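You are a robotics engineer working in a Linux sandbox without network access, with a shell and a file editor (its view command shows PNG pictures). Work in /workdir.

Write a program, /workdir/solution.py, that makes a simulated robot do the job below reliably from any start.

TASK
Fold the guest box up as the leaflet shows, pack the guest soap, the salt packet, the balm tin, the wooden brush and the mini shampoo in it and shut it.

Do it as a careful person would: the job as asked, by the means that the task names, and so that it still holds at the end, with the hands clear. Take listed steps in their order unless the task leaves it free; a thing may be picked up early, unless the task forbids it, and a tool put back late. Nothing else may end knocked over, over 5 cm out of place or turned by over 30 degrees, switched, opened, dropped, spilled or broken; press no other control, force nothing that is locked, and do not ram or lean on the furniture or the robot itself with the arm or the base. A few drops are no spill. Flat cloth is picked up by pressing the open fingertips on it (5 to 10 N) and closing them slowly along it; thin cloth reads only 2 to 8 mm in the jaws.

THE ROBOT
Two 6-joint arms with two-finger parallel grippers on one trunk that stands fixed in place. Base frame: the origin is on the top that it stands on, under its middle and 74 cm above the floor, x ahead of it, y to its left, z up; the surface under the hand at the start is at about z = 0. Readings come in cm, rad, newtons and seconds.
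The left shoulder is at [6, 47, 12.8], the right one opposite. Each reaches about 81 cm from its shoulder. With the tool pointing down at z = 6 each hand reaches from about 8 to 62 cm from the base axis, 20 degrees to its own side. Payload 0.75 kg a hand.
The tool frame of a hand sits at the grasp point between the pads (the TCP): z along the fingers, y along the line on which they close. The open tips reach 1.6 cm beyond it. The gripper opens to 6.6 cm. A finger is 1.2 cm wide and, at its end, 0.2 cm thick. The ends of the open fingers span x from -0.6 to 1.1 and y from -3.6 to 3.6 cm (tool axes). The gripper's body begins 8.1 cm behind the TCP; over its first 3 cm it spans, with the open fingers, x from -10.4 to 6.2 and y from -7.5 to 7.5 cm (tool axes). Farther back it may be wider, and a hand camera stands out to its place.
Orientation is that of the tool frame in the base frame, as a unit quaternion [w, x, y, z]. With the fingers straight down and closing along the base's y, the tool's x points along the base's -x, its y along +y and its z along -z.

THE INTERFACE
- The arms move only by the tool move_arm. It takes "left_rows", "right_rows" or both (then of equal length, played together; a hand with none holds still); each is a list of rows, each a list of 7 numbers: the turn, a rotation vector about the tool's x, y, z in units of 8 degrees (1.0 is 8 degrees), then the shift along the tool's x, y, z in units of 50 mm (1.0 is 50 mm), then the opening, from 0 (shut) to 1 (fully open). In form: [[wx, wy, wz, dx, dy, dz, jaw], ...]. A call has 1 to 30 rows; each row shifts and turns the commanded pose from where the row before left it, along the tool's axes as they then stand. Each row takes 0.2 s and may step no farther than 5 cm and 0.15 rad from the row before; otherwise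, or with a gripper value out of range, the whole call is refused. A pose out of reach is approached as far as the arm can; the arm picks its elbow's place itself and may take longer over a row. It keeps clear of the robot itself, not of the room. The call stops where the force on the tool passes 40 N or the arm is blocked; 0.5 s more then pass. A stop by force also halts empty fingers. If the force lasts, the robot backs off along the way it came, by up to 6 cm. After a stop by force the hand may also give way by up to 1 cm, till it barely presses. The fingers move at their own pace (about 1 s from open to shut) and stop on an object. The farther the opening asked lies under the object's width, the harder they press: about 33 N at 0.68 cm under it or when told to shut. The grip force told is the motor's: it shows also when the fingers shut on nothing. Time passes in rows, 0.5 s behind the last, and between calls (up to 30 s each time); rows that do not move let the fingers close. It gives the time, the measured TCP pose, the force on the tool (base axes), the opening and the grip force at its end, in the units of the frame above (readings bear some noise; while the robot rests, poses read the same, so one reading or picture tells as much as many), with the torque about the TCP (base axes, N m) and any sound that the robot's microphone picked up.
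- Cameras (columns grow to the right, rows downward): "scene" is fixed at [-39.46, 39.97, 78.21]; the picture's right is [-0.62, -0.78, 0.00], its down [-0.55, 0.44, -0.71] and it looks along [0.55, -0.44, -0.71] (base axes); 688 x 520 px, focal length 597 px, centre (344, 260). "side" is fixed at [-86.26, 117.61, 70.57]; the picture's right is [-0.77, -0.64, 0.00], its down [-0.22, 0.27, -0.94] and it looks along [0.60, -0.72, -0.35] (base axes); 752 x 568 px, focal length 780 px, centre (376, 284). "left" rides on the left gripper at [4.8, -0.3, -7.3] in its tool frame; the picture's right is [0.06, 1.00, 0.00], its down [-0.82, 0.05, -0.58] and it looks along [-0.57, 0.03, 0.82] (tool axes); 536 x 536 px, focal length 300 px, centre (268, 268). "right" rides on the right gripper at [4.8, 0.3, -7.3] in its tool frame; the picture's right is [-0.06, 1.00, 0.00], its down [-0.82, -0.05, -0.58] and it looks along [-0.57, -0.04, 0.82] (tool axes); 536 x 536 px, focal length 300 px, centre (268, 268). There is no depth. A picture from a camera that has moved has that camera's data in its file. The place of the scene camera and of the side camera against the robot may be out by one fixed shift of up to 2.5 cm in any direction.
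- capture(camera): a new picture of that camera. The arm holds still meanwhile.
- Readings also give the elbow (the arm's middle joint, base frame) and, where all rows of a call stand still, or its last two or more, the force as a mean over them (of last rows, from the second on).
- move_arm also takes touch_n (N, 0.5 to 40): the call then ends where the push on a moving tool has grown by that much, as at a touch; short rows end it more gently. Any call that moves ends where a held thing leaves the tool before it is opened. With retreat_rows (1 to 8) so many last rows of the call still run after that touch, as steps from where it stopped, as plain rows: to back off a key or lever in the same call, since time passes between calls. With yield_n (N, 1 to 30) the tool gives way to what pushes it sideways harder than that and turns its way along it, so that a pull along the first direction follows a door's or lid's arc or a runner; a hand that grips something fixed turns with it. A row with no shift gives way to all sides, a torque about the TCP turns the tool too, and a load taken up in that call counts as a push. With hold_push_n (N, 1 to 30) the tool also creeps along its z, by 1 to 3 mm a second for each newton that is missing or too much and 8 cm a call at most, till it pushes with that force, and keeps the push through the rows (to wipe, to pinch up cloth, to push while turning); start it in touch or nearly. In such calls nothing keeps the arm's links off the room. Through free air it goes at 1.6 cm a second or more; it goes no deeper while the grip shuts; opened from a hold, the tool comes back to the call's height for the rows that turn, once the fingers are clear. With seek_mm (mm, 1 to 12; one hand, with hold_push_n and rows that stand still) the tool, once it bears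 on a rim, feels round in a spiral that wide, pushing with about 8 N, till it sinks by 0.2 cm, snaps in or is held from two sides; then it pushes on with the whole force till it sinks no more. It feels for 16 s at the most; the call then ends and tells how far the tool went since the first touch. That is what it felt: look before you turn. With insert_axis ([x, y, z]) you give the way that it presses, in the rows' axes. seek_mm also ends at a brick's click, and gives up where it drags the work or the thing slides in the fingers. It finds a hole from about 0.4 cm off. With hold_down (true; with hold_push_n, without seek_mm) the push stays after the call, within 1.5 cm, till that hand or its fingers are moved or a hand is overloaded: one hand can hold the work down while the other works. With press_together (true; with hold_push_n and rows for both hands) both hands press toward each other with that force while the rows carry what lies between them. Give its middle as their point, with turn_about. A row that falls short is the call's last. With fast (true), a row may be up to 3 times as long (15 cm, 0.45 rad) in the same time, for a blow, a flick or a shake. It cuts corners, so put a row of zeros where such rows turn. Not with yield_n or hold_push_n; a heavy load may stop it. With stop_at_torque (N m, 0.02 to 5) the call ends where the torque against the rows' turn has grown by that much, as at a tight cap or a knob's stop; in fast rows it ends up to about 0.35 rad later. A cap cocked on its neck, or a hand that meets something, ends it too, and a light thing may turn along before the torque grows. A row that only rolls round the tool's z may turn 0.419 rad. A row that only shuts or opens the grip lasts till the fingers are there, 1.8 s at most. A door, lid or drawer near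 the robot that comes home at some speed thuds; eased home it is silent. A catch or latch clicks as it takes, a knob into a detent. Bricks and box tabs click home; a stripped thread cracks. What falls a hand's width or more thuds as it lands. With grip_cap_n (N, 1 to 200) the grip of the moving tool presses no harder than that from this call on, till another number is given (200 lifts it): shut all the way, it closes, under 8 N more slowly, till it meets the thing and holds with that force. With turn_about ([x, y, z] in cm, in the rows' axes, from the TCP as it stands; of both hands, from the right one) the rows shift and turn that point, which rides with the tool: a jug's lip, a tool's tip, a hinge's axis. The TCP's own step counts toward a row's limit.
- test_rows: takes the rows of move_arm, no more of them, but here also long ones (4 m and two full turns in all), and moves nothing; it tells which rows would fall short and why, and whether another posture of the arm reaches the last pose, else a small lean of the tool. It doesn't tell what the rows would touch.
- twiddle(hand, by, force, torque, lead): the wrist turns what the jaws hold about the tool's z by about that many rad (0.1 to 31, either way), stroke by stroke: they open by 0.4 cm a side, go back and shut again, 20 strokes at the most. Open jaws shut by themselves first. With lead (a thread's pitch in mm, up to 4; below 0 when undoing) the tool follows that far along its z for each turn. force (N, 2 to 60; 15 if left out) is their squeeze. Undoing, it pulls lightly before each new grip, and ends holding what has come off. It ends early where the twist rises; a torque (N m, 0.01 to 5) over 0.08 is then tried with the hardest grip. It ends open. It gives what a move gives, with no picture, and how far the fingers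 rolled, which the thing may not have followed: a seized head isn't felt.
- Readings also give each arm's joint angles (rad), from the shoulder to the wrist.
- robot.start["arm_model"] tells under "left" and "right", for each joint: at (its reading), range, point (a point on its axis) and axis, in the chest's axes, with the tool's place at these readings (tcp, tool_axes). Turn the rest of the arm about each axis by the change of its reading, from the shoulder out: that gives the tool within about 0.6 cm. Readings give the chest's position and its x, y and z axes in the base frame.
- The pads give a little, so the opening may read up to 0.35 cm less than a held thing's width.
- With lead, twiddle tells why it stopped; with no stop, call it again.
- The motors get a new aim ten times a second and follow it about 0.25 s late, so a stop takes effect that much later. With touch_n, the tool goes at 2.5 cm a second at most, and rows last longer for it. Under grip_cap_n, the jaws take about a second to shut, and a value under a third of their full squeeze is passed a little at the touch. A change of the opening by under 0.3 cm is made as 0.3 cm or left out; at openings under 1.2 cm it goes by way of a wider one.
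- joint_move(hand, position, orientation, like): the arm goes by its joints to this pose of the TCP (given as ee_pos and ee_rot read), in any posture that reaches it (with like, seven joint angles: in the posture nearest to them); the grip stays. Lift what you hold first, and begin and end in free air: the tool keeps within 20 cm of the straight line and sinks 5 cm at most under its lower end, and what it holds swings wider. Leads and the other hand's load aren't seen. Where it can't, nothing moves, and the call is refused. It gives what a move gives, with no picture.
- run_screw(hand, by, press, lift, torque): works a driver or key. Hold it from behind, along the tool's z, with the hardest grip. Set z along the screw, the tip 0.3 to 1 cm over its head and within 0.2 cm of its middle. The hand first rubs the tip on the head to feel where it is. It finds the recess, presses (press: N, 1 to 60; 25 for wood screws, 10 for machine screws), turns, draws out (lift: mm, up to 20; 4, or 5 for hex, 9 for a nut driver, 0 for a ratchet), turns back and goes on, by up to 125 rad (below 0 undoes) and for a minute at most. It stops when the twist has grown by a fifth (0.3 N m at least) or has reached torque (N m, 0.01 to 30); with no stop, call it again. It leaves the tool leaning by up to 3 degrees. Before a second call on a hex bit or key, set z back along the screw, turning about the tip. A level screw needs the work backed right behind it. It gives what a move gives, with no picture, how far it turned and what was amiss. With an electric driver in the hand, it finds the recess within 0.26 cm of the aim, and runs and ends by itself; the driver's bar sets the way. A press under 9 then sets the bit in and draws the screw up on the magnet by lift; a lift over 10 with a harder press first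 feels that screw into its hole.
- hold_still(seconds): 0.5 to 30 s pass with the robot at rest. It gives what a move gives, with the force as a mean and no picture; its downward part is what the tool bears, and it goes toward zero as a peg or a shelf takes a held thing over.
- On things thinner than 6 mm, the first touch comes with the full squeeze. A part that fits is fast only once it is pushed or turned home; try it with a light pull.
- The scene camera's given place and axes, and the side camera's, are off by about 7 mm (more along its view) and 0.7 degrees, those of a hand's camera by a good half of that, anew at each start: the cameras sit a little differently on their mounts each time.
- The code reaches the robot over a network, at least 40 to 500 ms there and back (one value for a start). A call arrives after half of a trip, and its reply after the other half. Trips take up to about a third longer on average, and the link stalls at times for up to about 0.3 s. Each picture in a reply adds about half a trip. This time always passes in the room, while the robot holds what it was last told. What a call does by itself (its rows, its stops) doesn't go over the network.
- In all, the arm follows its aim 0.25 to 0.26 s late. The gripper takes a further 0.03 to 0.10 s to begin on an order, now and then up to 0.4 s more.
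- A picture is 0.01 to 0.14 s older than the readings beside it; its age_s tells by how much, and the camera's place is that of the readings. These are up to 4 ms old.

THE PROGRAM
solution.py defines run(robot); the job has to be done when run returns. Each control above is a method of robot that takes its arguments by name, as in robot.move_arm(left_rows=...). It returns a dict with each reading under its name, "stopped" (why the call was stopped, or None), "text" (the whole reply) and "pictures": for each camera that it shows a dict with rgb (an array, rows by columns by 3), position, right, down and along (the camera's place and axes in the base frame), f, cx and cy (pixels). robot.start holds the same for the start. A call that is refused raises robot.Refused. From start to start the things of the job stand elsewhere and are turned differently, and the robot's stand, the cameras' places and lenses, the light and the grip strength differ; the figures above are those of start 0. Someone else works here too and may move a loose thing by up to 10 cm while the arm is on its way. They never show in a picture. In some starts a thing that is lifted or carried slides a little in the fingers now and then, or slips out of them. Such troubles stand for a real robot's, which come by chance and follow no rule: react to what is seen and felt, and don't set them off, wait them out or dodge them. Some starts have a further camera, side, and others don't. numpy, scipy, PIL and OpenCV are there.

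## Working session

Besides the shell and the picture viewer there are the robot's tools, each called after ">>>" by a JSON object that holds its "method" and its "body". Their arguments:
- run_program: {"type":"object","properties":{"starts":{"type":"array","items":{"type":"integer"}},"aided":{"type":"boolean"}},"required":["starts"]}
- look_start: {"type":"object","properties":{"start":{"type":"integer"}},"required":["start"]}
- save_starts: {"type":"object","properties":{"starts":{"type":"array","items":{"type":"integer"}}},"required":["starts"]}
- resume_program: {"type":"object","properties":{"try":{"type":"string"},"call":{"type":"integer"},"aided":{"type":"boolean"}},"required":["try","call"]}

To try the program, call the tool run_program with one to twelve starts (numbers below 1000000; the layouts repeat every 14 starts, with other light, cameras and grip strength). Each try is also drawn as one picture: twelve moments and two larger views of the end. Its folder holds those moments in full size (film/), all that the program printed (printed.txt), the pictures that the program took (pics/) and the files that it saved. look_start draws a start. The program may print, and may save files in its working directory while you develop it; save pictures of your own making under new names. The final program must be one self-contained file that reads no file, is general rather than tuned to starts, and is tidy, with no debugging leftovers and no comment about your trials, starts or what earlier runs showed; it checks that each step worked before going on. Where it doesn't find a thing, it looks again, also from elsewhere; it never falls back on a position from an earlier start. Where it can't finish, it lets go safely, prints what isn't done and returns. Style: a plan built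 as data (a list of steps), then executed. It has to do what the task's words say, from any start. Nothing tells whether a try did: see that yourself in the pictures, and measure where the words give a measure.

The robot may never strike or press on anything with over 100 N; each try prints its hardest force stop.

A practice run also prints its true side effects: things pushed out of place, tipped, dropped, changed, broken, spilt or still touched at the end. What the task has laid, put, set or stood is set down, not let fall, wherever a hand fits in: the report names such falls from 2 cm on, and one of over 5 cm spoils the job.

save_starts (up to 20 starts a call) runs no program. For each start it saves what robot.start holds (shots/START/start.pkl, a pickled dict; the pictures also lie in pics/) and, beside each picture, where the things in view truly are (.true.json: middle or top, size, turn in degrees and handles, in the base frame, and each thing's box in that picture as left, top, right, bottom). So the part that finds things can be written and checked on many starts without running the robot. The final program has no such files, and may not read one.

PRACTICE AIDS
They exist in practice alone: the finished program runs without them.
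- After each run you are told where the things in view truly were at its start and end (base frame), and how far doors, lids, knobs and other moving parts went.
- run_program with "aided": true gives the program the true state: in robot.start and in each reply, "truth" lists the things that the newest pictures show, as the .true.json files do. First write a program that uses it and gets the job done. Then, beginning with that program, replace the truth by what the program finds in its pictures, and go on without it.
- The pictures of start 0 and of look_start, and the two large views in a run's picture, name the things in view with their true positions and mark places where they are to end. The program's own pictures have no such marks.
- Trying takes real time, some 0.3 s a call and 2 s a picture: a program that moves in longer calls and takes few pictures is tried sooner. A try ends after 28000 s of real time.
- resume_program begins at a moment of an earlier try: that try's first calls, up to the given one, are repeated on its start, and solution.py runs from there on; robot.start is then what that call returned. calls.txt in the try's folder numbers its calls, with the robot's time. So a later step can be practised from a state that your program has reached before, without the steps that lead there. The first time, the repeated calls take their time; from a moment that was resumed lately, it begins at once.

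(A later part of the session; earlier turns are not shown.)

View /workdir/tmp/a.png

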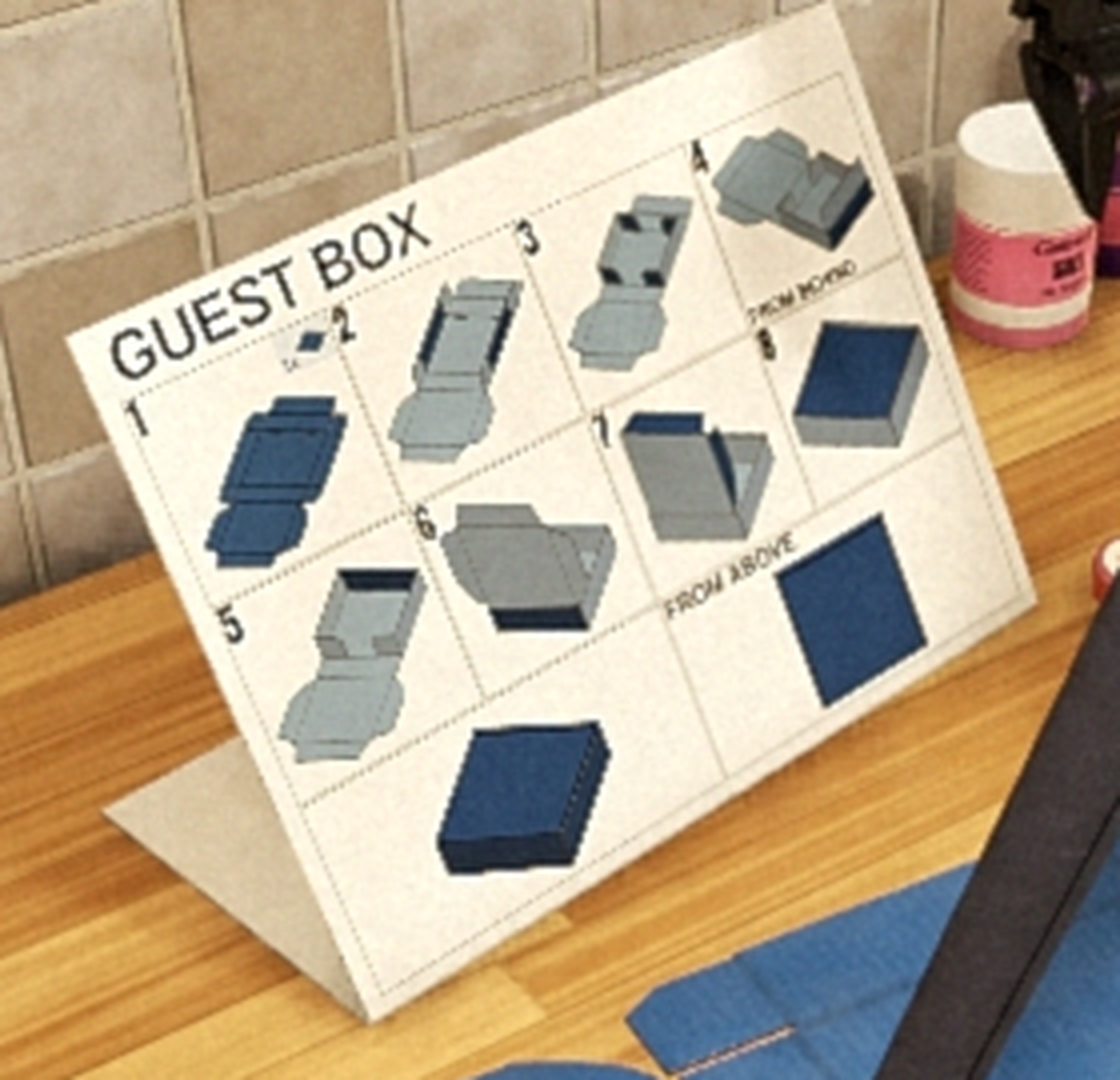

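View /workdir/tmp/b.png

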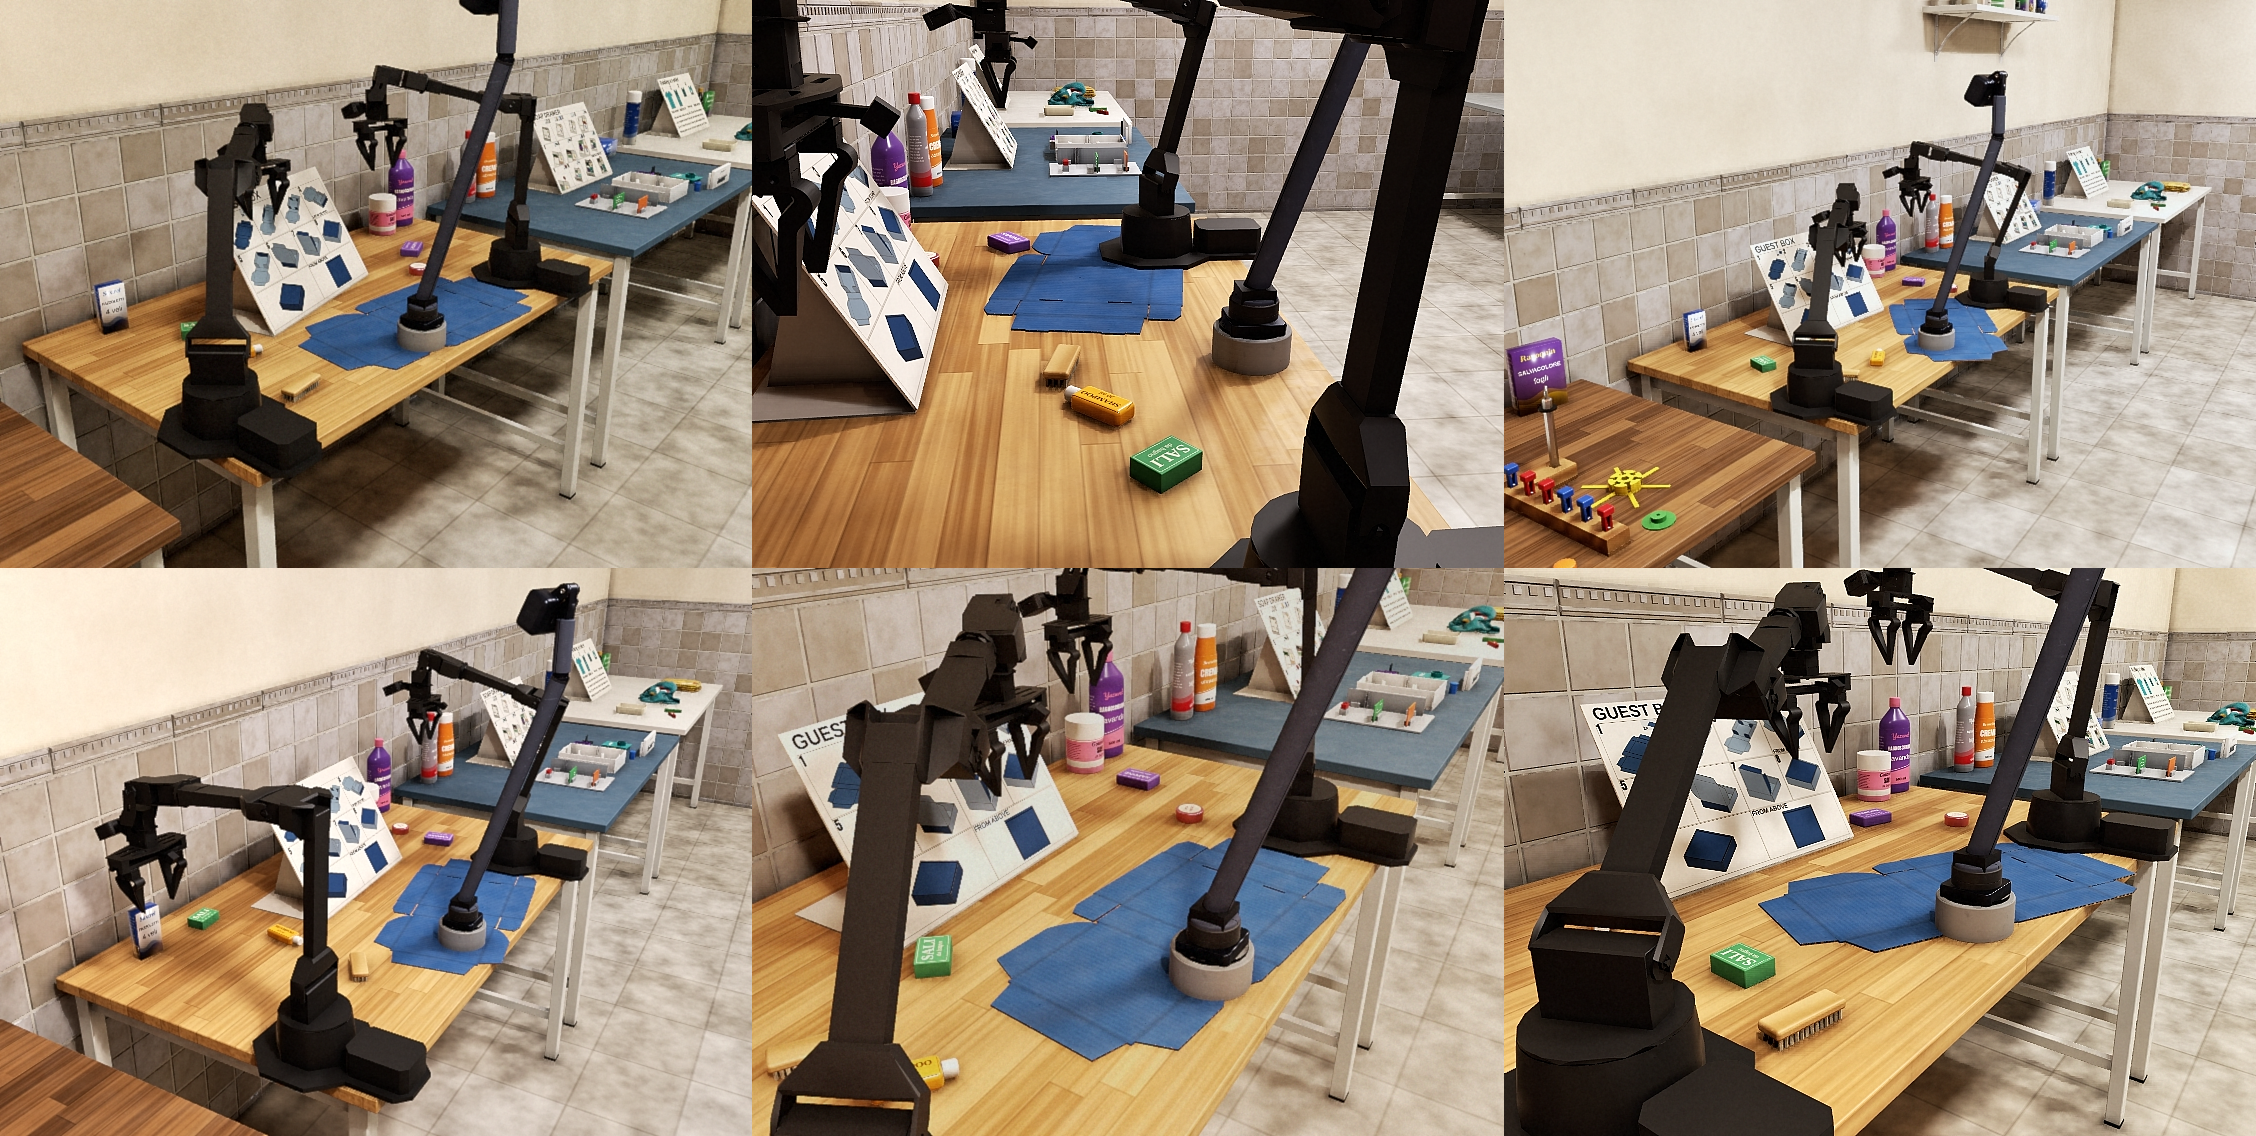

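```bash
mkdir -p /workdir/dev; cd /workdir; cat > dev/lib0.py <<'EOF'
import time, json, pickle, os
import numpy as np
from scipy.spatial.transform import Rotation as Rot

def qR(q): return Rot.from_quat([q[1],q[2],q[3],q[0]]).as_matrix()
def unit(v):
    v=np.asarray(v,float); return v/np.linalg.norm(v)
def frame(z,y):
    z=unit(z); y=np.asarray(y,float); y=unit(y-z*(y@z)); return np.column_stack([np.cross(y,z),y,z])
np.set_printoptions(precision=2,suppress=True,linewidth=200)
class Bot:
    def __init__(s,robot):
        s.r=robot; s.last=robot.start
        s.p={h:np.array(s.last[h+'_ee_pos']) for h in('left','right')}
        s.R={h:qR(s.last[h+'_ee_rot']) for h in('left','right')}
        s.j={h:min(1,s.last[h+'_finger_gap']/6.59) for h in('left','right')}
    def rows(s,h,p,R,j,n):
        p0,R0=s.p[h],s.R[h]
        w=Rot.from_matrix(R0.T@R).as_rotvec()/n
        out=[];Rc=R0
        for i in range(n):
            d=Rc.T@(p-p0)/n
            out.append(list(np.degrees(w)/8)+list(d/5)+[j])
            Rc=Rc@Rot.from_rotvec(w).as_matrix()
        return out
    def go(s,h,p=None,R=None,j=None,step=3,hold=0,**kw):
        p=s.p[h] if p is None else np.array(p,float); R=s.R[h] if R is None else R; j=s.j[h] if j is None else j
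        n=max(1,int(np.ceil(max(np.linalg.norm(p-s.p[h])/step,Rot.from_matrix(s.R[h].T@R).magnitude()/0.14))))
        rows=s.rows(h,p,R,j,n)+[[0]*6+[j]]*hold
        for i in range(0,len(rows),30):
            t=time.time()
            s.last=s.r.move_arm(**{h+'_rows':[[float(x) for x in r] for r in rows[i:i+30]]},**kw)
        s.p[h],s.R[h],s.j[h]=p,R,j
        s.show(h,time.time()-t)
        return s.last
    def show(s,h,dt=0):
        L=s.last
        print(f"t={L['time']:.1f} real {dt:.1f} {h} cmd",s.p[h],'err',np.array(L[h+'_ee_pos'])-s.p[h],'rot',np.degrees(Rot.from_matrix(qR(L[h+'_ee_rot'])@s.R[h].T).as_rotvec()),'F',L[h+'_contact_force'],'gap',L[h+'_finger_gap'],'q',L[h+'_joint angles'],L['stopped'],list(L.get('pictures',{})))
EOF
cat dev/lib0.py > solution.py; cat >> solution.py <<'EOF'
def run(robot):
    print([m for m in dir(robot) if not m.startswith('_')], os.getcwd())
    print(robot.start.get('truth'))
    b=Bot(robot)
    D=frame([0,0,-1],[0,1,0])
    r=b.go('right',[15,-20,30],D)
    print(r['text']); print(r.keys())
    b.go('right');b.go('right');b.go('right')
    t=time.time(); r=robot.capture(camera='right'); print(time.time()-t, r['text'], r.keys()); print(r.get('truth'))
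    b.go('left',[20,15,30],D)
    b.go('left',[18,6,25],frame([0.4,0,-1],[0,1,0]))
    robot.capture(camera='left')
    b.go('left',[18,20,30],D)
    b.go('right',[18,-12,25],frame([0.4,0,-1],[0,1,0]))
    robot.capture(camera='right')
    Rv=frame([0,0.57,-0.82],[1,0,0])
    print(Rv)
    r=robot.test_rows(right_rows=[[float(x) for x in r] for r in b.rows('right',np.array([8,-15,25.]),Rv,1,20)]); print(r)
    b.go('right',[8,-15,25],Rv)
    robot.capture(camera='right')
    robot.capture(camera='scene')
    robot.capture(camera='side')
    b.go('right',[8,-22,15],frame([0,0.2,-0.82],[1,0,0]))
    robot.capture(camera='right')
    for p in ([0,-10,10],[0,-5,10],[0,0,10],[6,0,3],[8,0,3],[10,0,3]):
        r=robot.test_rows(right_rows=[[float(x) for x in r] for r in b.rows('right',np.array(p,float),frame([0,0,-1],[1,0,0]),1,10)]); print(p,r['text'])
EOF
```

```text
(no output)
```

>>> {"method": "run_program", "body": {"starts": [0], "aided": true}}

```text
start 0: the program ran to its end; ended at 19 s after 24 calls; force stops 0; side effects: none; picture: runs/002_start0/film.png
truly, at the start (base frame, cm): guest box middle [6.9, -17.6, 0.2], turned -6.0 degrees; guest soap middle [36.8, -44.6, 1.1], turned 117.0 degrees; guest box inside top [6.9, -17.5, 0.3], turned -6.0 degrees; salt packet middle [38.5, 27.4, 1.1], turned -124.0 degrees; balm tin middle [25.6, -33.0, 1.0], turned 54.0 degrees; wooden brush middle [4.0, 30.7, 1.1], turned 99.0 degrees; mini shampoo middle [23.2, 28.4, 1.1], turned -113.0 degrees; guest box leaflet middle [38.9, -0.6, 13.3], turned -77.0 degrees; guest box right lid wing middle [20.5, 4.6, 0.2], turned to 0.0 degrees (shut 90.0, open 0.0); guest box right side middle [19.2, -18.9, 0.2], turned to 0.0 degrees (shut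 90.0, open 0.0); guest box right front ear middle [18.0, -30.6, 0.2], turned to -0.0 degrees (shut 90.0, open 0.0); guest box right back ear middle [20.3, -7.2, 0.2], turned to 0.0 degrees (shut 90.0, open 0.0); guest box lid flap middle [10.3, 16.2, 0.2], turned to 0.0 degrees (shut 90.0, open 0.0); guest box lid middle [9.2, 5.4, 0.2], turned to 0.0 degrees (shut 90.0, open 0.0); pocket tissue pack middle [54.0, 37.0, 5.3], turned -98.0 degrees; guest box front wall middle [5.7, -29.4, 0.2], turned to -0.0 degrees (shut 90.0, open 0.0)
truly, at the end (base frame, cm): guest box middle [6.9, -17.6, 0.2], turned -6.0 degrees; guest soap middle [36.8, -44.6, 1.1], turned 117.0 degrees; guest box inside top [6.9, -17.5, 0.3], turned -6.0 degrees; salt packet middle [38.5, 27.4, 1.1], turned -124.0 degrees; balm tin middle [25.6, -33.0, 1.0], turned 54.0 degrees; wooden brush middle [4.0, 30.7, 1.1], turned 99.0 degrees; mini shampoo middle [23.2, 28.4, 1.1], turned -113.0 degrees; guest box front wall middle [5.7, -29.4, 0.2], turned to -0.0 degrees (shut 90.0, open 0.0); guest box wall top middle [5.4, -32.4, 0.2], turned to -0.0 degrees (shut 90.0, open 0.0); guest box right side middle [19.2, -18.9, 0.2], turned to 0.0 degrees (shut 90.0, open 0.0); guest box inner wall middle [5.1, -35.3, 0.2], turned to -0.0 degrees (shut 90.0, open 0.0); guest box right front ear middle [18.0, -30.6, 0.2], turned to -0.0 degrees (shut 90.0, open 0.0); guest box left side middle [-5.3, -16.4, 0.2], turned to 0.0 degrees (shut 90.0, open 0.0); guest box left front ear middle [-6.5, -28.1, 0.2], turned to -0.0 degrees (shut 90.0, open 0.0); guest box back wall middle [8.1, -5.9, 0.2], turned to -0.0 degrees (shut 90.0, open 0.0); guest box right back ear middle [20.3, -7.2, 0.2], turned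 to 0.0 degrees (shut 90.0, open 0.0)
truly, parts that move: guest box right lid wing turns from 90 (shut) to 0 (open) degrees: 0 at the start, 0 to 0 on the way, 0 at the end; guest box right side turns from 90 (shut) to 0 (open) degrees: 0 at the start, 0 to 0 on the way, 0 at the end; guest box right front ear turns from 90 (shut) to 0 (open) degrees: -0 at the start, -0 to -0 on the way, -0 at the end; guest box right back ear turns from 90 (shut) to 0 (open) degrees: 0 at the start, 0 to 0 on the way, 0 at the end; guest box lid flap turns from 90 (shut) to 0 (open) degrees: 0 at the start, 0 to 0 on the way, 0 at the end; guest box lid turns from 90 (shut) to 0 (open) degrees: 0 at the start, 0 to 0 on the way, 0 at the end; guest box front wall turns from 90 (shut) to 0 (open) degrees: -0 at the start, -0 to -0 on the way, -0 at the end; guest box wall top turns from 90 (shut) to 0 (open) degrees: -0 at the start, -0 to -0 on the way, -0 at the end
 {'name': 'guest box leaflet', 'centre': [38.9, -0.6, 13.3], 'size': [42.0, 19.3, 26.5], 'yaw': -77.0, 'tilt': 0, 'foot_top_z': [0.0, 26.5]}, {'name': 'guest box right lid wing', 'centre': [20.5, 4.6, 0.2], 'handles': [[22.2, 5.7, 0.2]], 'moves': 'turns', 'axis': [-0.1, -0.99, 0.0], 'pivot': [18.4, 4.5, 0.2], 'now': 0.0, 'shut_open': [90.0, 0.0]}, {'name': 'guest box right front ear', 'centre': [18.0, -30.6, 0.2], 'handles': [[17.3, -32.8, 0.2]], 'moves': 'turns', 'axis': [-0.99, 0.1, 0.0], 'pivot': [18.3, -27.6, 0.2], 'now': -0.0, 'shut_open': [90.0, 0.0]}, {'name': 'guest box lid flap', 'centre': [10.3, 16.2, 0.2], 'handles': [[10.5, 17.7, 0.2]], 'moves': 'turns', 'axis': [0.99, -0.1, 0.0], 'pivot': [10.1, 14.0, 0.2], 'now': 0.0, 'shut_open': [90.0, 0.0]}, {'name': 'guest box lid', 'centre': [9.2, 5.4, 0.2], 'moves':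 'turns', 'axis': [0.99, -0.1, 0.0], 'pivot': [8.4, -3.2, 0.2], 'now': 0.0, 'shut_open': [90.0, 0.0]}, {'name': 'guest box front wall', 'centre': [5.7, -29.4, 0.2], 'moves': 'turns', 'axis': [-0.99, 0.1, 0.0], 'pivot': [6.0, -26.7, 0.2], 'now': -0.0, 'shut_open': [90.0, 0.0]}], 'pictures': {}}
t=15.2 real 3.6 right cmd [  8. -15.  25.] err [ 0.09  0.12 -0.16] rot [-0.83 -0.53  0.34] F [0.7, 2.7, 1.4] gap 6.59 q [1.473, -0.492, 0.0, 2.084, 0.063, 0.96, 3.014] None []
t=17.6 real 2.0 right cmd [  8. -22.  15.] err [0.01 0.03 0.58] rot [ 1.01 -0.56 -0.07] F [0.5, 0.3, 0.2] gap 6.59 q [1.482, -0.499, 0.0, 2.309, 0.014, 1.073, 3.046] None []
[0, -10, 10] right hand would fall short: row 1, 2, 3, 4, 5, 6, 7, 8, 9, 10 (row 1: joint 6 at its end (1 is at the shoulder); short by 0.7 cm and 0.017 rad; another posture of the arm reaches the last pose)
[0, -5, 10] right hand would fall short: row 1, 2, 3, 4, 5, 6, 7, 8, 9, 10 (row 1: joint 6 at its end (1 is at the shoulder); short by 0.8 cm and 0.017 rad; another posture of the arm reaches the last pose)
[0, 0, 10] right hand would fall short: row 1, 2, 3, 4, 5, 6, 7, 8, 9, 10 (row 1: joint 6 at its end (1 is at the shoulder); short by 1.0 cm and 0.017 rad; no clear posture reaches the last pose from here)
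[6, 0, 3] right hand would fall short: row 3, 6, 9, 10 (row 3: joint 6 at its end (1 is at the shoulder); short by 1.7 cm and 0.017 rad; no clear posture reaches the last pose from here)
[8, 0, 3] right hand would fall short: row 7, 9, 10 (row 7: joint 6 at its end (1 is at the shoulder); short by 0.9 cm and 0.017 rad; no clear posture reaches the last pose from here)
[10, 0, 3] every row is in reach
```

```bash
cd /workdir; ls -R runs | head -60; cut -c1-400 runs/002_start0/printed.txt; cat runs/002_start0/calls.txt | cut -c1-200
```

```text
runs:
002_start0

runs/002_start0:
calls.txt
film
film.png
pics
printed.txt
solution.py

runs/002_start0/film:
00_0s.png
01_0s.png
02_6s.png
03_6s.png
04_6s.png
05_12s.png
06_12s.png
07_16s.png
08_16s.png
09_16s.png
10_19s.png
11_19s.png

runs/002_start0/pics:
000_left.json
000_left.png
000_right.json
000_right.png
000_scene.json
000_scene.png
000_side.json
000_side.png
005_right.json
005_right.png
009_left.json
009_left.png
013_right.json
013_right.png
016_right.json
016_right.png
017_scene.json
017_scene.png
018_side.json
018_side.png
020_right.json
020_right.png
['Refused', 'start'] /workdir/runs/002_start0
[{'name': 'guest box', 'centre': [6.9, -17.6, 0.2], 'size': [19.3, 18.3, 0.3], 'yaw': -6.0, 'tilt': 0, 'foot_top_z': [0.0, 0.3]}, {'name': 'guest soap', 'centre': [36.8, -44.6, 1.1], 'size': [7.5, 5.0, 2.2], 'yaw': 117.0, 'tilt': 0, 'foot_top_z': [0.0, 2.2]}, {'name': 'guest box inside', 'top': [6.9, -17.5, 0.3], 'size': [16.6, 14.6], 'yaw': -6.0}, {'name': 'salt packet', 'centre': [38.5, 27.4, 1.
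t=1.7 real 1.7 right cmd [ 15. -20.  30.] err [ 0.14  0.11 -0.21] rot [-0.92  0.    0.  ] F [1.3, 2.5, 2.5] gap 6.59 q [1.25, -0.209, 0.0, 1.566, -0.005, 1.799, 1.246] None []
time: 1.7
left_ee_pos: [33.96, 10.24, 24.38]
left_ee_rot: [-0.003, 0.001, 1.0, 0.004]
left_contact_force: [1.1, -1.7, 1.7]
left_moment: [0.08, 0.05, 0.0]
left_finger_gap: 6.59
left_grasp_force: 0.1
left_joint angles: [0.92, 0.394, 0.0, 0.969, 0.0, 1.789, 0.918]
left_elbow: [16.31, 33.42, 38.21]
right_ee_pos: [15.14, -19.89, 29.79]
right_ee_rot: [0.0, 0.0, 1.0, -0.008]
right_contact_force: [1.3, 2.5, 2.5]
right_moment: [-0.1, -0.03, 0.0]
right_finger_gap: 6.59
right_grasp_force: 0.0
right_joint angles: [1.25, -0.209, 0.0, 1.566, -0.005, 1.799, 1.246]
right_elbow: [5.89, -47.4, 43.41]
right joints allow a turn about the tool's z of: [1.745, -4.189]
chest position: [-0.0, -0.01, 12.82]
chest axes: [[1.0, 0.0, 0.0], [0.0, 1.0, 0.0], [0.0, 0.0, 1.0]]
dict_keys(['stopped', 'text', 'time', 'left_ee_pos', 'left_ee_rot', 'left_contact_force', 'left_moment', 'left_finger_gap', 'left_grasp_force', 'left_joint angles', 'left_elbow', 'right_ee_pos', 'right_ee_rot', 'right_contact_force', 'right_moment', 'right_finger_gap', 'right_grasp_force', 'right_joint angles', 'right_elbow', "right joints allow a turn about the tool's z of", 'chest position', 'ch
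t=2.5 real 0.9 right cmd [ 15. -20.  30.] err [ 0.08  0.12 -0.22] rot [-0.92  0.    0.11] F [0.7, 2.0, 1.9] gap 6.59 q [1.251, -0.211, 0.0, 1.567, -0.005, 1.799, 1.248] None []
t=3.4 real 0.8 right cmd [ 15. -20.  30.] err [ 0.07  0.12 -0.23] rot [-0.92  0.    0.11] F [1.2, 2.5, 1.8] gap 6.59 q [1.251, -0.211, 0.0, 1.567, -0.005, 1.799, 1.248] None []
t=4.2 real 1.0 right cmd [ 15. -20.  30.] err [ 0.06  0.11 -0.23] rot [-0.92  0.    0.11] F [0.7, 1.9, 2.2] gap 6.59 q [1.251, -0.211, 0.0, 1.569, -0.005, 1.799, 1.248] None []
1.3747153282165527 taken dict_keys(['stopped', 'text', 'taken', 'truth', 'pictures'])
[{'name': 'guest box', 'centre': [6.9, -17.6, 0.2], 'size': [19.3, 18.3, 0.3], 'yaw': -6.0, 'tilt': 0, 'foot_top_z': [0.0, 0.3]}, {'name': 'guest soap', 'centre': [36.8, -44.6, 1.1], 'size': [7.5, 5.0, 2.2], 'yaw': 117.0, 'tilt': 0, 'foot_top_z': [0.0, 2.2]}, {'name': 'guest box inside', 'top': [6.9, -17.5, 0.3], 'size': [16.6, 14.6], 'yaw': -6.0}, {'name': 'salt packet', 'centre': [38.5, 27.4, 1.
t=6.5 real 2.6 left cmd [20. 15. 30.] err [ 0.33 -0.51 -0.47] rot [0.57 0.   0.23] F [2.2, -3.3, 1.5] gap 6.59 q [1.157, 0.017, 0.0, 1.325, -0.003, 1.808, 1.159] None []
t=8.0 real 2.3 left cmd [18.  6. 25.] err [-0.17  0.55  0.21] rot [ 0.   -0.21  0.  ] F [-1.1, 2.9, -1.1] gap 6.59 q [1.463, 0.164, 0.0, 1.33, -0.38, 1.602, 1.442] None []
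t=9.9 real 2.1 left cmd [18. 20. 30.] err [ 0.09 -0.43 -0.25] rot [ 0.23 -0.8  -0.23] F [1.5, -2.6, 1.7] gap 6.59 q [1.164, -0.176, 0.0, 1.534, -0.014, 1.782, 1.157] None []
t=11.5 real 2.2 right cmd [ 18. -12.  25.] err [-0.11 -0.3   0.38] rot [ 0.41 -0.46  0.31] F [0.0, -1.1, 0.9] gap 6.59 q [1.445, -0.038, 0.0, 1.58, -0.382, 1.541, 1.442] None []
[[-0.    1.    0.  ]
 [ 0.82  0.    0.57]
 [ 0.57  0.   -0.82]]
{'stopped': None, 'text': 'every row is in reach', 'every row is in reach': '', 'truth': [{'name': 'guest box', 'centre': [6.9, -17.6, 0.2], 'size': [19.3, 18.3, 0.3], 'yaw': -6.0, 'tilt': 0, 'foot_top_z': [0.0, 0.3]}, {'name': 'guest soap', 'centre': [36.8, -44.6, 1.1], 'size': [7.5, 5.0, 2.2], 'yaw': 117.0, 'tilt': 0, 'foot_top_z': [0.0, 2.2]}, {'name': 'guest box inside', 'top': [6.9, -17.5, 0.
t=15.2 real 3.6 right cmd [  8. -15.  25.] err [ 0.09  0.12 -0.16] rot [-0.83 -0.53  0.34] F [0.7, 2.7, 1.4] gap 6.59 q [1.473, -0.492, 0.0, 2.084, 0.063, 0.96, 3.014] None []
t=17.6 real 2.0 right cmd [  8. -22.  15.] err [0.01 0.03 0.58] rot [ 1.01 -0.56 -0.07] F [0.5, 0.3, 0.2] gap 6.59 q [1.482, -0.499, 0.0, 2.309, 0.014, 1.073, 3.046] None []
[0, -10, 10] right hand would fall short: row 1, 2, 3, 4, 5, 6, 7, 8, 9, 10 (row 1: joint 6 at its end (1 is at the shoulder); short by 0.7 cm and 0.017 rad; another posture of the arm reaches the last pose)
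[0, -5, 10] right hand would fall short: row 1, 2, 3, 4, 5, 6, 7, 8, 9, 10 (row 1: joint 6 at its end (1 is at the shoulder); short by 0.8 cm and 0.017 rad; another posture of the arm reaches the last pose)
[0, 0, 10] right hand would fall short: row 1, 2, 3, 4, 5, 6, 7, 8, 9, 10 (row 1: joint 6 at its end (1 is at the shoulder); short by 1.0 cm and 0.017 rad; no clear posture reaches the last pose from here)
[6, 0, 3] right hand would fall short: row 3, 6, 9, 10 (row 3: joint 6 at its end (1 is at the shoulder); short by 1.7 cm and 0.017 rad; no clear posture reaches the last pose from here)
[8, 0, 3] right hand would fall short: row 7, 9, 10 (row 7: joint 6 at its end (1 is at the shoulder); short by 0.9 cm and 0.017 rad; no clear posture reaches the last pose from here)
[10, 0, 3] every row is in reach
1 1.7 s move_arm
2 2.5 s move_arm
3 3.4 s move_arm
4 4.2 s move_arm
5 4.3 s capture
6 6.5 s move_arm
7 8.0 s move_arm
8 8.2 s capture
9 9.9 s move_arm
10 11.5 s move_arm
11 11.7 s capture
12 12.0 s test_rows
13 15.2 s move_arm
14 15.4 s capture
15 15.6 s capture
16 15.8 s capture
17 17.6 s move_arm
18 17.7 s capture
19 17.9 s test_rows
20 18.1 s test_rows
21 18.2 s test_rows
22 18.4 s test_rows
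23 18.5 s test_rows
24 18.8 s test_rows
```

View /workdir/runs/002_start0/film.png

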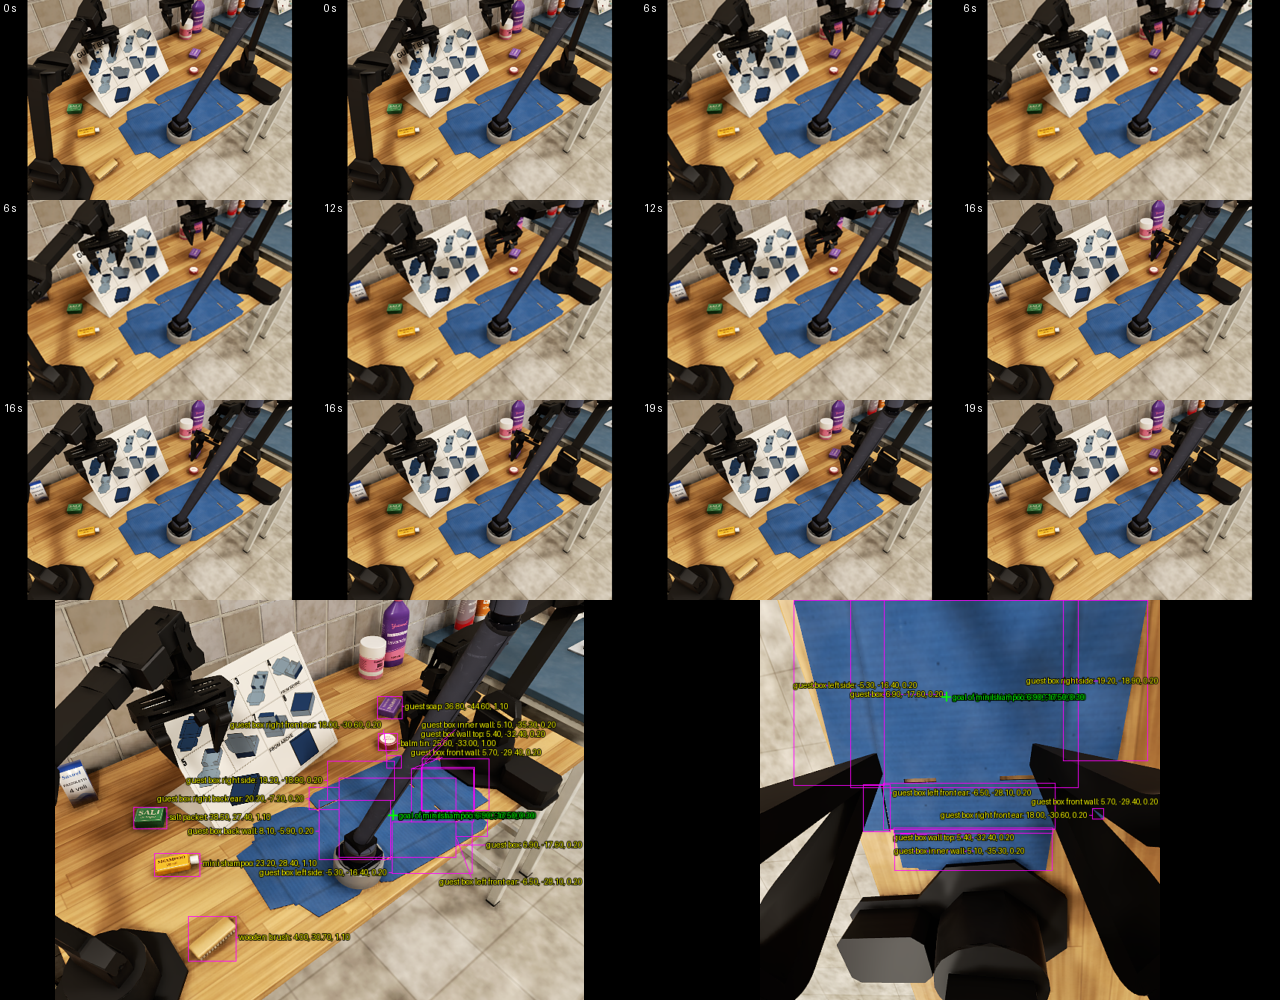

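```bash
cd /workdir; cat > dev/mont.py <<'EOF'
import sys,glob
from PIL import Image, ImageDraw
def mont(files,out,cols=3,scale=1.0):
    ims=[Image.open(f).convert('RGB') for f in files]
    ims=[im.resize((int(im.width*scale),int(im.height*scale)),Image.LANCZOS) for im in ims]
    w=max(i.width for i in ims);h=max(i.height for i in ims)
    cols=min(cols,len(ims))
    W=Image.new('RGB',(w*cols,h*((len(ims)+cols-1)//cols)))
    d=ImageDraw.Draw(W)
    for j,im in enumerate(ims):
        W.paste(im,(w*(j%cols),h*(j//cols)))
        d.rectangle([w*(j%cols),h*(j//cols),w*(j%cols)+130,h*(j//cols)+12],fill='black')
        d.text((w*(j%cols)+2,h*(j//cols)),files[j].split('/')[-1],fill='yellow')
    W.save(out)
if __name__=='__main__':
    mont(sys.argv[4:],sys.argv[1],int(sys.argv[2]),float(sys.argv[3]))
EOF
P=runs/002_start0/pics; python3 dev/mont.py tmp/a.png 2 1.5 $P/009_left.png $P/013_right.png $P/016_right.png $P/020_right.png
```

```text
(no output)
```

View /workdir/tmp/a.png

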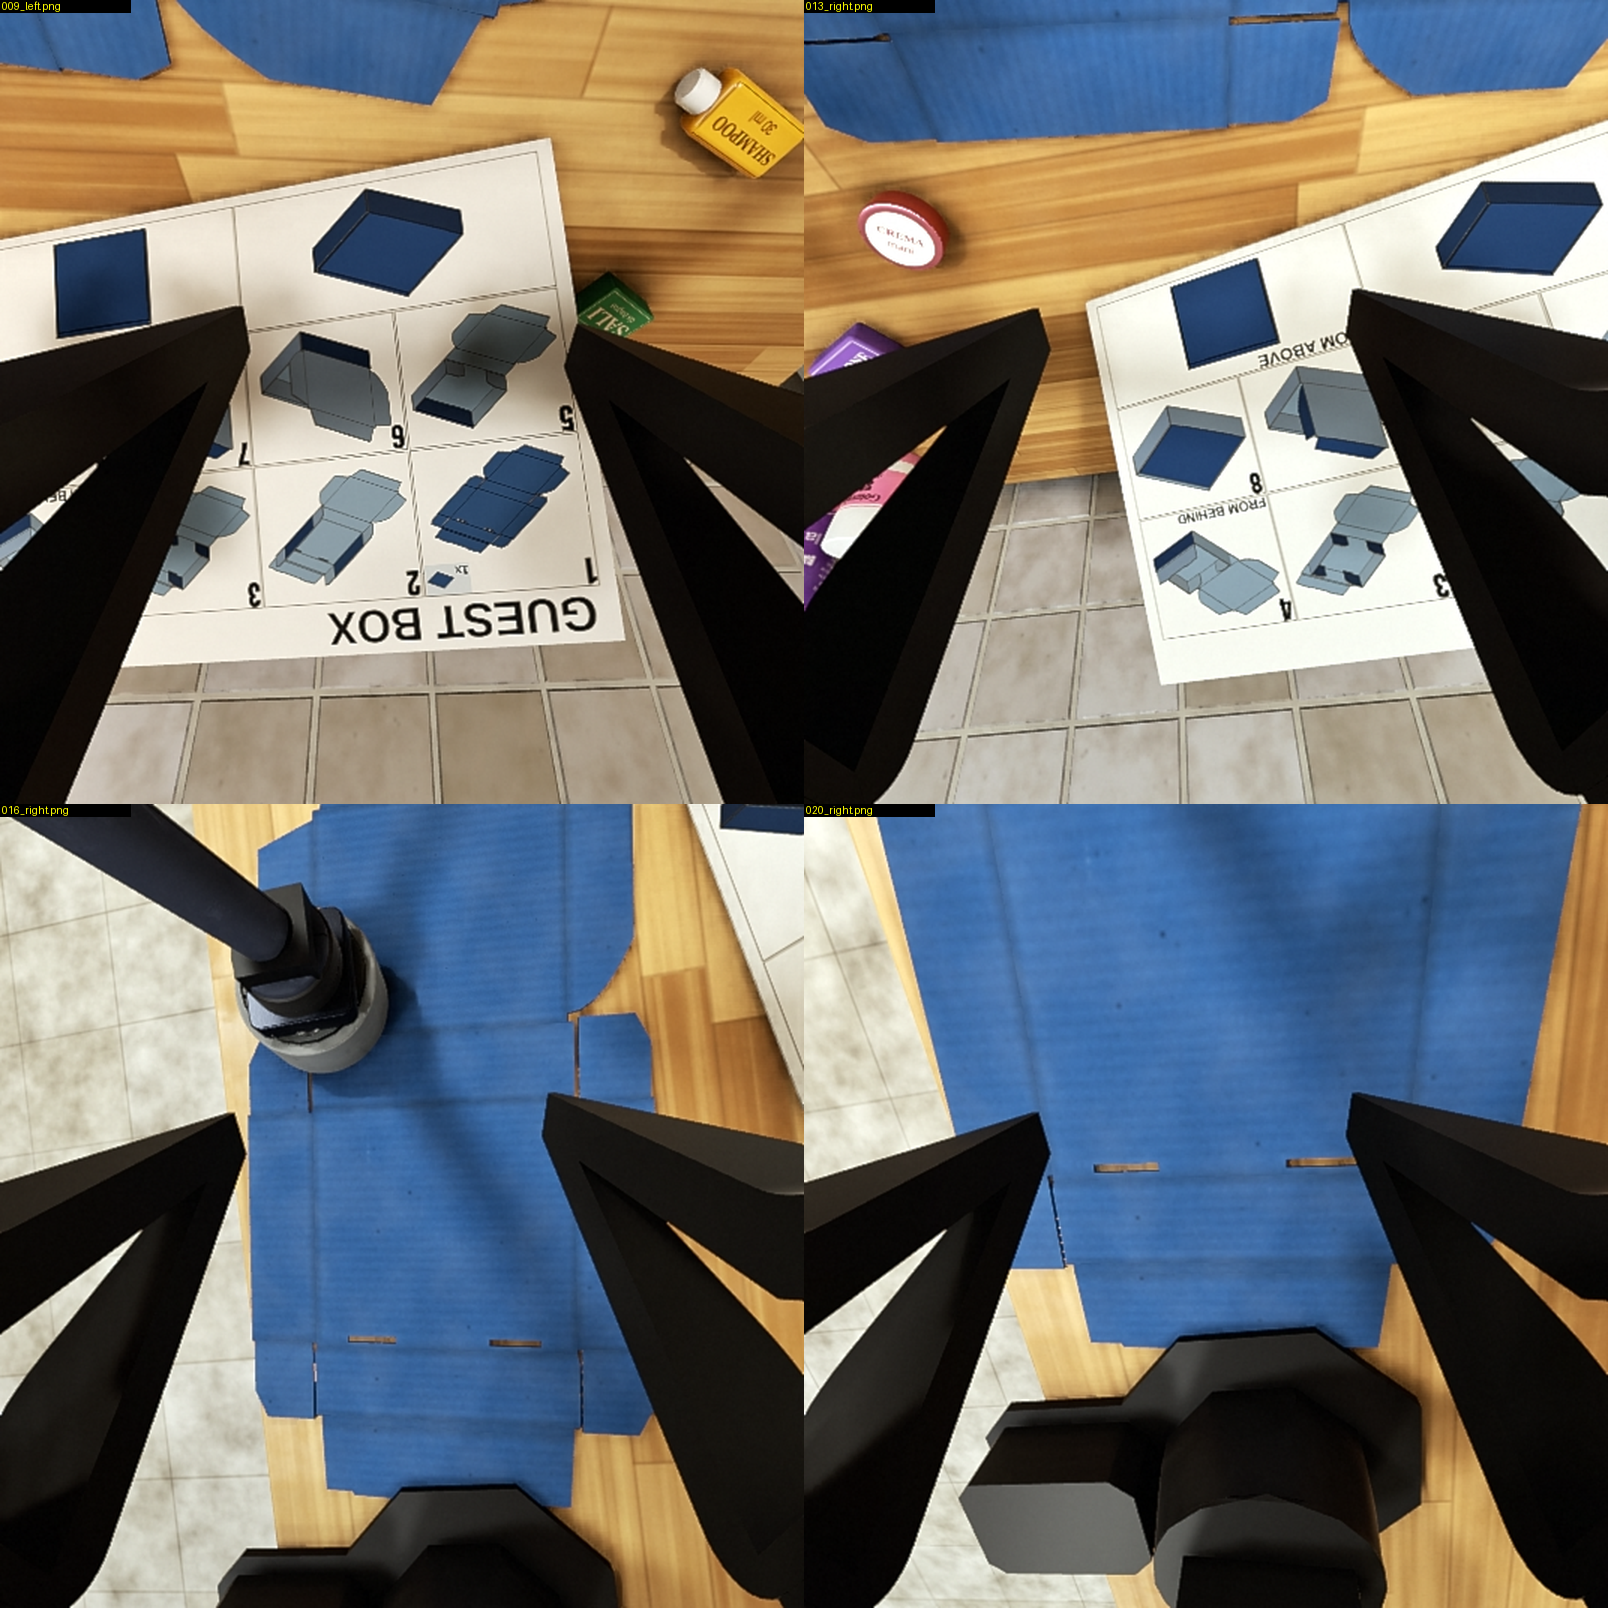

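```bash
cd /workdir; cat > dev/lib1.py <<'EOF'
import time, json, pickle, os
import numpy as np
from scipy.spatial.transform import Rotation as Rot
np.set_printoptions(precision=2,suppress=True,linewidth=220)
H=('left','right')
def qR(q): return Rot.from_quat([q[1],q[2],q[3],q[0]]).as_matrix()
def A(*v): return np.array(v,float)
def unit(v):
    v=np.asarray(v,float); return v/np.linalg.norm(v)
def rot(axis,deg): return Rot.from_rotvec(unit(axis)*np.radians(deg)).as_matrix()
def sd(a): return np.sin(np.radians(a))
def cd(a): return np.cos(np.radians(a))
def frame(z,y=None,x=None):
    z=unit(z)
    if y is None: y=np.cross(z,x)
    y=np.asarray(y,float); y=unit(y-z*(y@z)); return np.column_stack([np.cross(y,z),y,z])
TIP=A(0.3,0,1.6)
SH={'left':A(6,47,12.82),'right':A(6,-47,12.82)}
def ik(h,tip,R):
    w=tip-R@TIP-20*R[:,2]-SH[h]
    az=np.arctan2(w[1],w[0]); r=np.hypot(w[0],w[1]); d=np.linalg.norm(w); L1=np.hypot(30,5.955);L2=30
    if d>L1+L2-0.01: return None
    a=np.arccos((L1*L1+d*d-L2*L2)/(2*L1*d)); e=np.arctan2(w[2],r)
    el1=e+a; elb=L1*A(np.cos(el1),np.sin(el1)); el2=np.arctan2(w[2]-elb[1],r-elb[0])
    q2=np.arctan2(30,5.955)-el1; q3=np.pi/2-q2-el2
    F=Rot.from_euler('ZY',[az,-el2]).as_matrix()
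    M=F.T@np.column_stack([R[:,2],R[:,1],-R[:,0]])
    q4,q5,q6=Rot.from_matrix(M).as_euler('XYX')
    s=1 if h=='right' else -1
    return A(s*az,q2,q3,s*q4,q5,s*q6)
class Bot:
    def __init__(s,robot):
        s.r=robot; s.last=robot.start; s.T={}; s.n=0
        s.p={};s.R={}
        for h in H: s.sync(h)
        s.j={h:(0 if s.last[h+'_finger_gap']<0.6 else min(1,s.last[h+'_finger_gap']/6.59)) for h in H}
        s.note(s.last)
    def sync(s,h):
        s.p[h],s.R[h]=s.meas(h)
    def meas(s,h):
        R=qR(s.last[h+'_ee_rot']); return np.array(s.last[h+'_ee_pos'])+R@TIP,R
    def note(s,r):
        s.seen=[t['name'] for t in r.get('truth') or []]
        for t in r.get('truth') or []: s.T[t['name']]=t
    def box(s):
        t=s.T['guest box']; return A(*t['centre'][:2],0),rot([0,0,1],t['yaw'])
    def state(s):
        t=s.T['guest box']
        return (f"box {t['centre']} {t['yaw']} tilt {t['tilt']} " if 'guest box' in s.seen else '')+' '.join(''.join(w[0] for w in n.split()[2:]).upper()+f"={s.T[n]['now']:.0f}" for n in sorted(s.seen) if 'now' in s.T[n])
    def cap(s,*cams,tag=''):
        from PIL import Image
        for c in cams:
            r=s.r.capture(camera=c); s.note(r); p=r['pictures'][c]
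            Image.fromarray(p['rgb']).save(f'c{s.n:02d}_{c}{tag}.png')
            pickle.dump(dict(pic=p,truth=r.get('truth'),last={k:v for k,v in s.last.items() if k not in('pictures','truth')}),open(f'c{s.n:02d}_{c}{tag}.pkl','wb'))
            print('   cap',s.n,c,tag,s.state()); s.n+=1
    def path(s,h,wps,step,rstep):
        p0,R0,j0=s.p[h],s.R[h],s.j[h]; out=[]
        for w in wps:
            w=list(w)+[None]*(3-len(w))
            p=p0 if w[0] is None else np.array(w[0],float); R=R0 if w[1] is None else w[1]; j=j0 if w[2] is None else w[2]
            n=max(1,int(np.ceil(max(np.linalg.norm(p-p0)/step,Rot.from_matrix(R0.T@R).magnitude()/rstep))))
            rv=Rot.from_matrix(R0.T@R).as_rotvec()
            for i in range(1,n+1): out.append((p0+(p-p0)*i/n,R0@Rot.from_rotvec(rv*i/n).as_matrix(),j))
            p0,R0,j0=p,R,j
        return out
    def go(s,left=None,right=None,step=3,rstep=0.14,quiet=False,**kw):
        P={h:s.path(h,w if isinstance(w,list) else [w],step,rstep) for h,w in(('left',left),('right',right)) if w is not None}
        n=max(map(len,P.values()))
        for h in P: P[h]+= [P[h][-1]]*(n-len(P[h]))
        for i in range(0,n,30):
            args={}
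            for h in P:
                rows=[]
                for p,R,j in P[h][i:i+30]:
                    d=s.R[h].T@((p-R@TIP)-(s.p[h]-s.R[h]@TIP)); w=Rot.from_matrix(s.R[h].T@R).as_rotvec()
                    rows.append([float(x) for x in(*(np.degrees(w)/8),*(d/5),j)]); s.p[h],s.R[h],s.j[h]=p,R,j
                args[h+'_rows']=rows
            s.last=s.r.move_arm(**args,**kw); s.note(s.last)
            extra=[l for l in s.last['text'].split('\n') if not l.startswith(('time','left_','right_','chest','left joints','right joints'))]
            if extra: print('   !!',extra)
            if s.last['stopped']:
                for h in P: s.show(h); s.sync(h)
                return False
        if not quiet:
            for h in P: s.show(h)
        return True
    def show(s,h):
        L=s.last; p,R=s.meas(h)
        print(f"t={L['time']:.1f} {h[0]} cmd",s.p[h],'at',p,'rot',np.degrees(Rot.from_matrix(R@s.R[h].T).as_rotvec()).round(1),'F',L[h+'_contact_force'],'gap',L[h+'_finger_gap'],L['stopped'] or '',s.state())
EOF
cat dev/lib1.py > solution.py; cat >> solution.py <<'EOF'
def run(robot):
    b=Bot(robot)
    for h in H: print(ik(h,*b.meas(h)), robot.start[h+'_joint angles'])
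    c,B=b.box()
    W=lambda *v: c+B@A(*v)
    RL=frame([0,-sd(30),-cd(30)],x=[0,1,0])
    RR=frame([0,0,-1],x=[0,-1,0])
    b.go(left=[([25,15,30],None,0),([12,5,15],RL)],right=[([20,-25,30],None,0),(W(3,-5,5),RR)])
    for z in (1,0.5,0,-0.5,-1,-1.5):
        b.go(right=(W(3,-5,z),))
    b.cap('scene')
    for x in (4,5,6):
        b.go(right=(W(x,-5,-1.5),),step=0.5)
    b.go(right=(W(6,-5,4),))
    b.cap('scene')
    c,B=b.box()
    b.go(left=(W(3,7.5,4),))
    for z in (1,0,-1,-2,-3):
        b.go(left=(W(3,7.5,z),))
    RR=B@frame([-sd(25),0,-cd(25)],x=[0,-1,0])
    b.go(right=(W(16.5,-6,3),RR))
    for z in (1,0.3,-0.3): b.go(right=(W(16.5,-6,z),))
    b.cap('scene','right','left')
    for x in (15.5,15,14.5,14): b.go(right=(W(x,-6,-0.2),),step=0.5)
    for a in (5,10,15,20,30,45,60):
        b.go(right=(W(9.65+4.3*cd(a),-6,4.3*sd(a)),),step=0.5)
        if a in(20,60): b.cap('scene','right','left')
EOF
```

```text
(no output)
```

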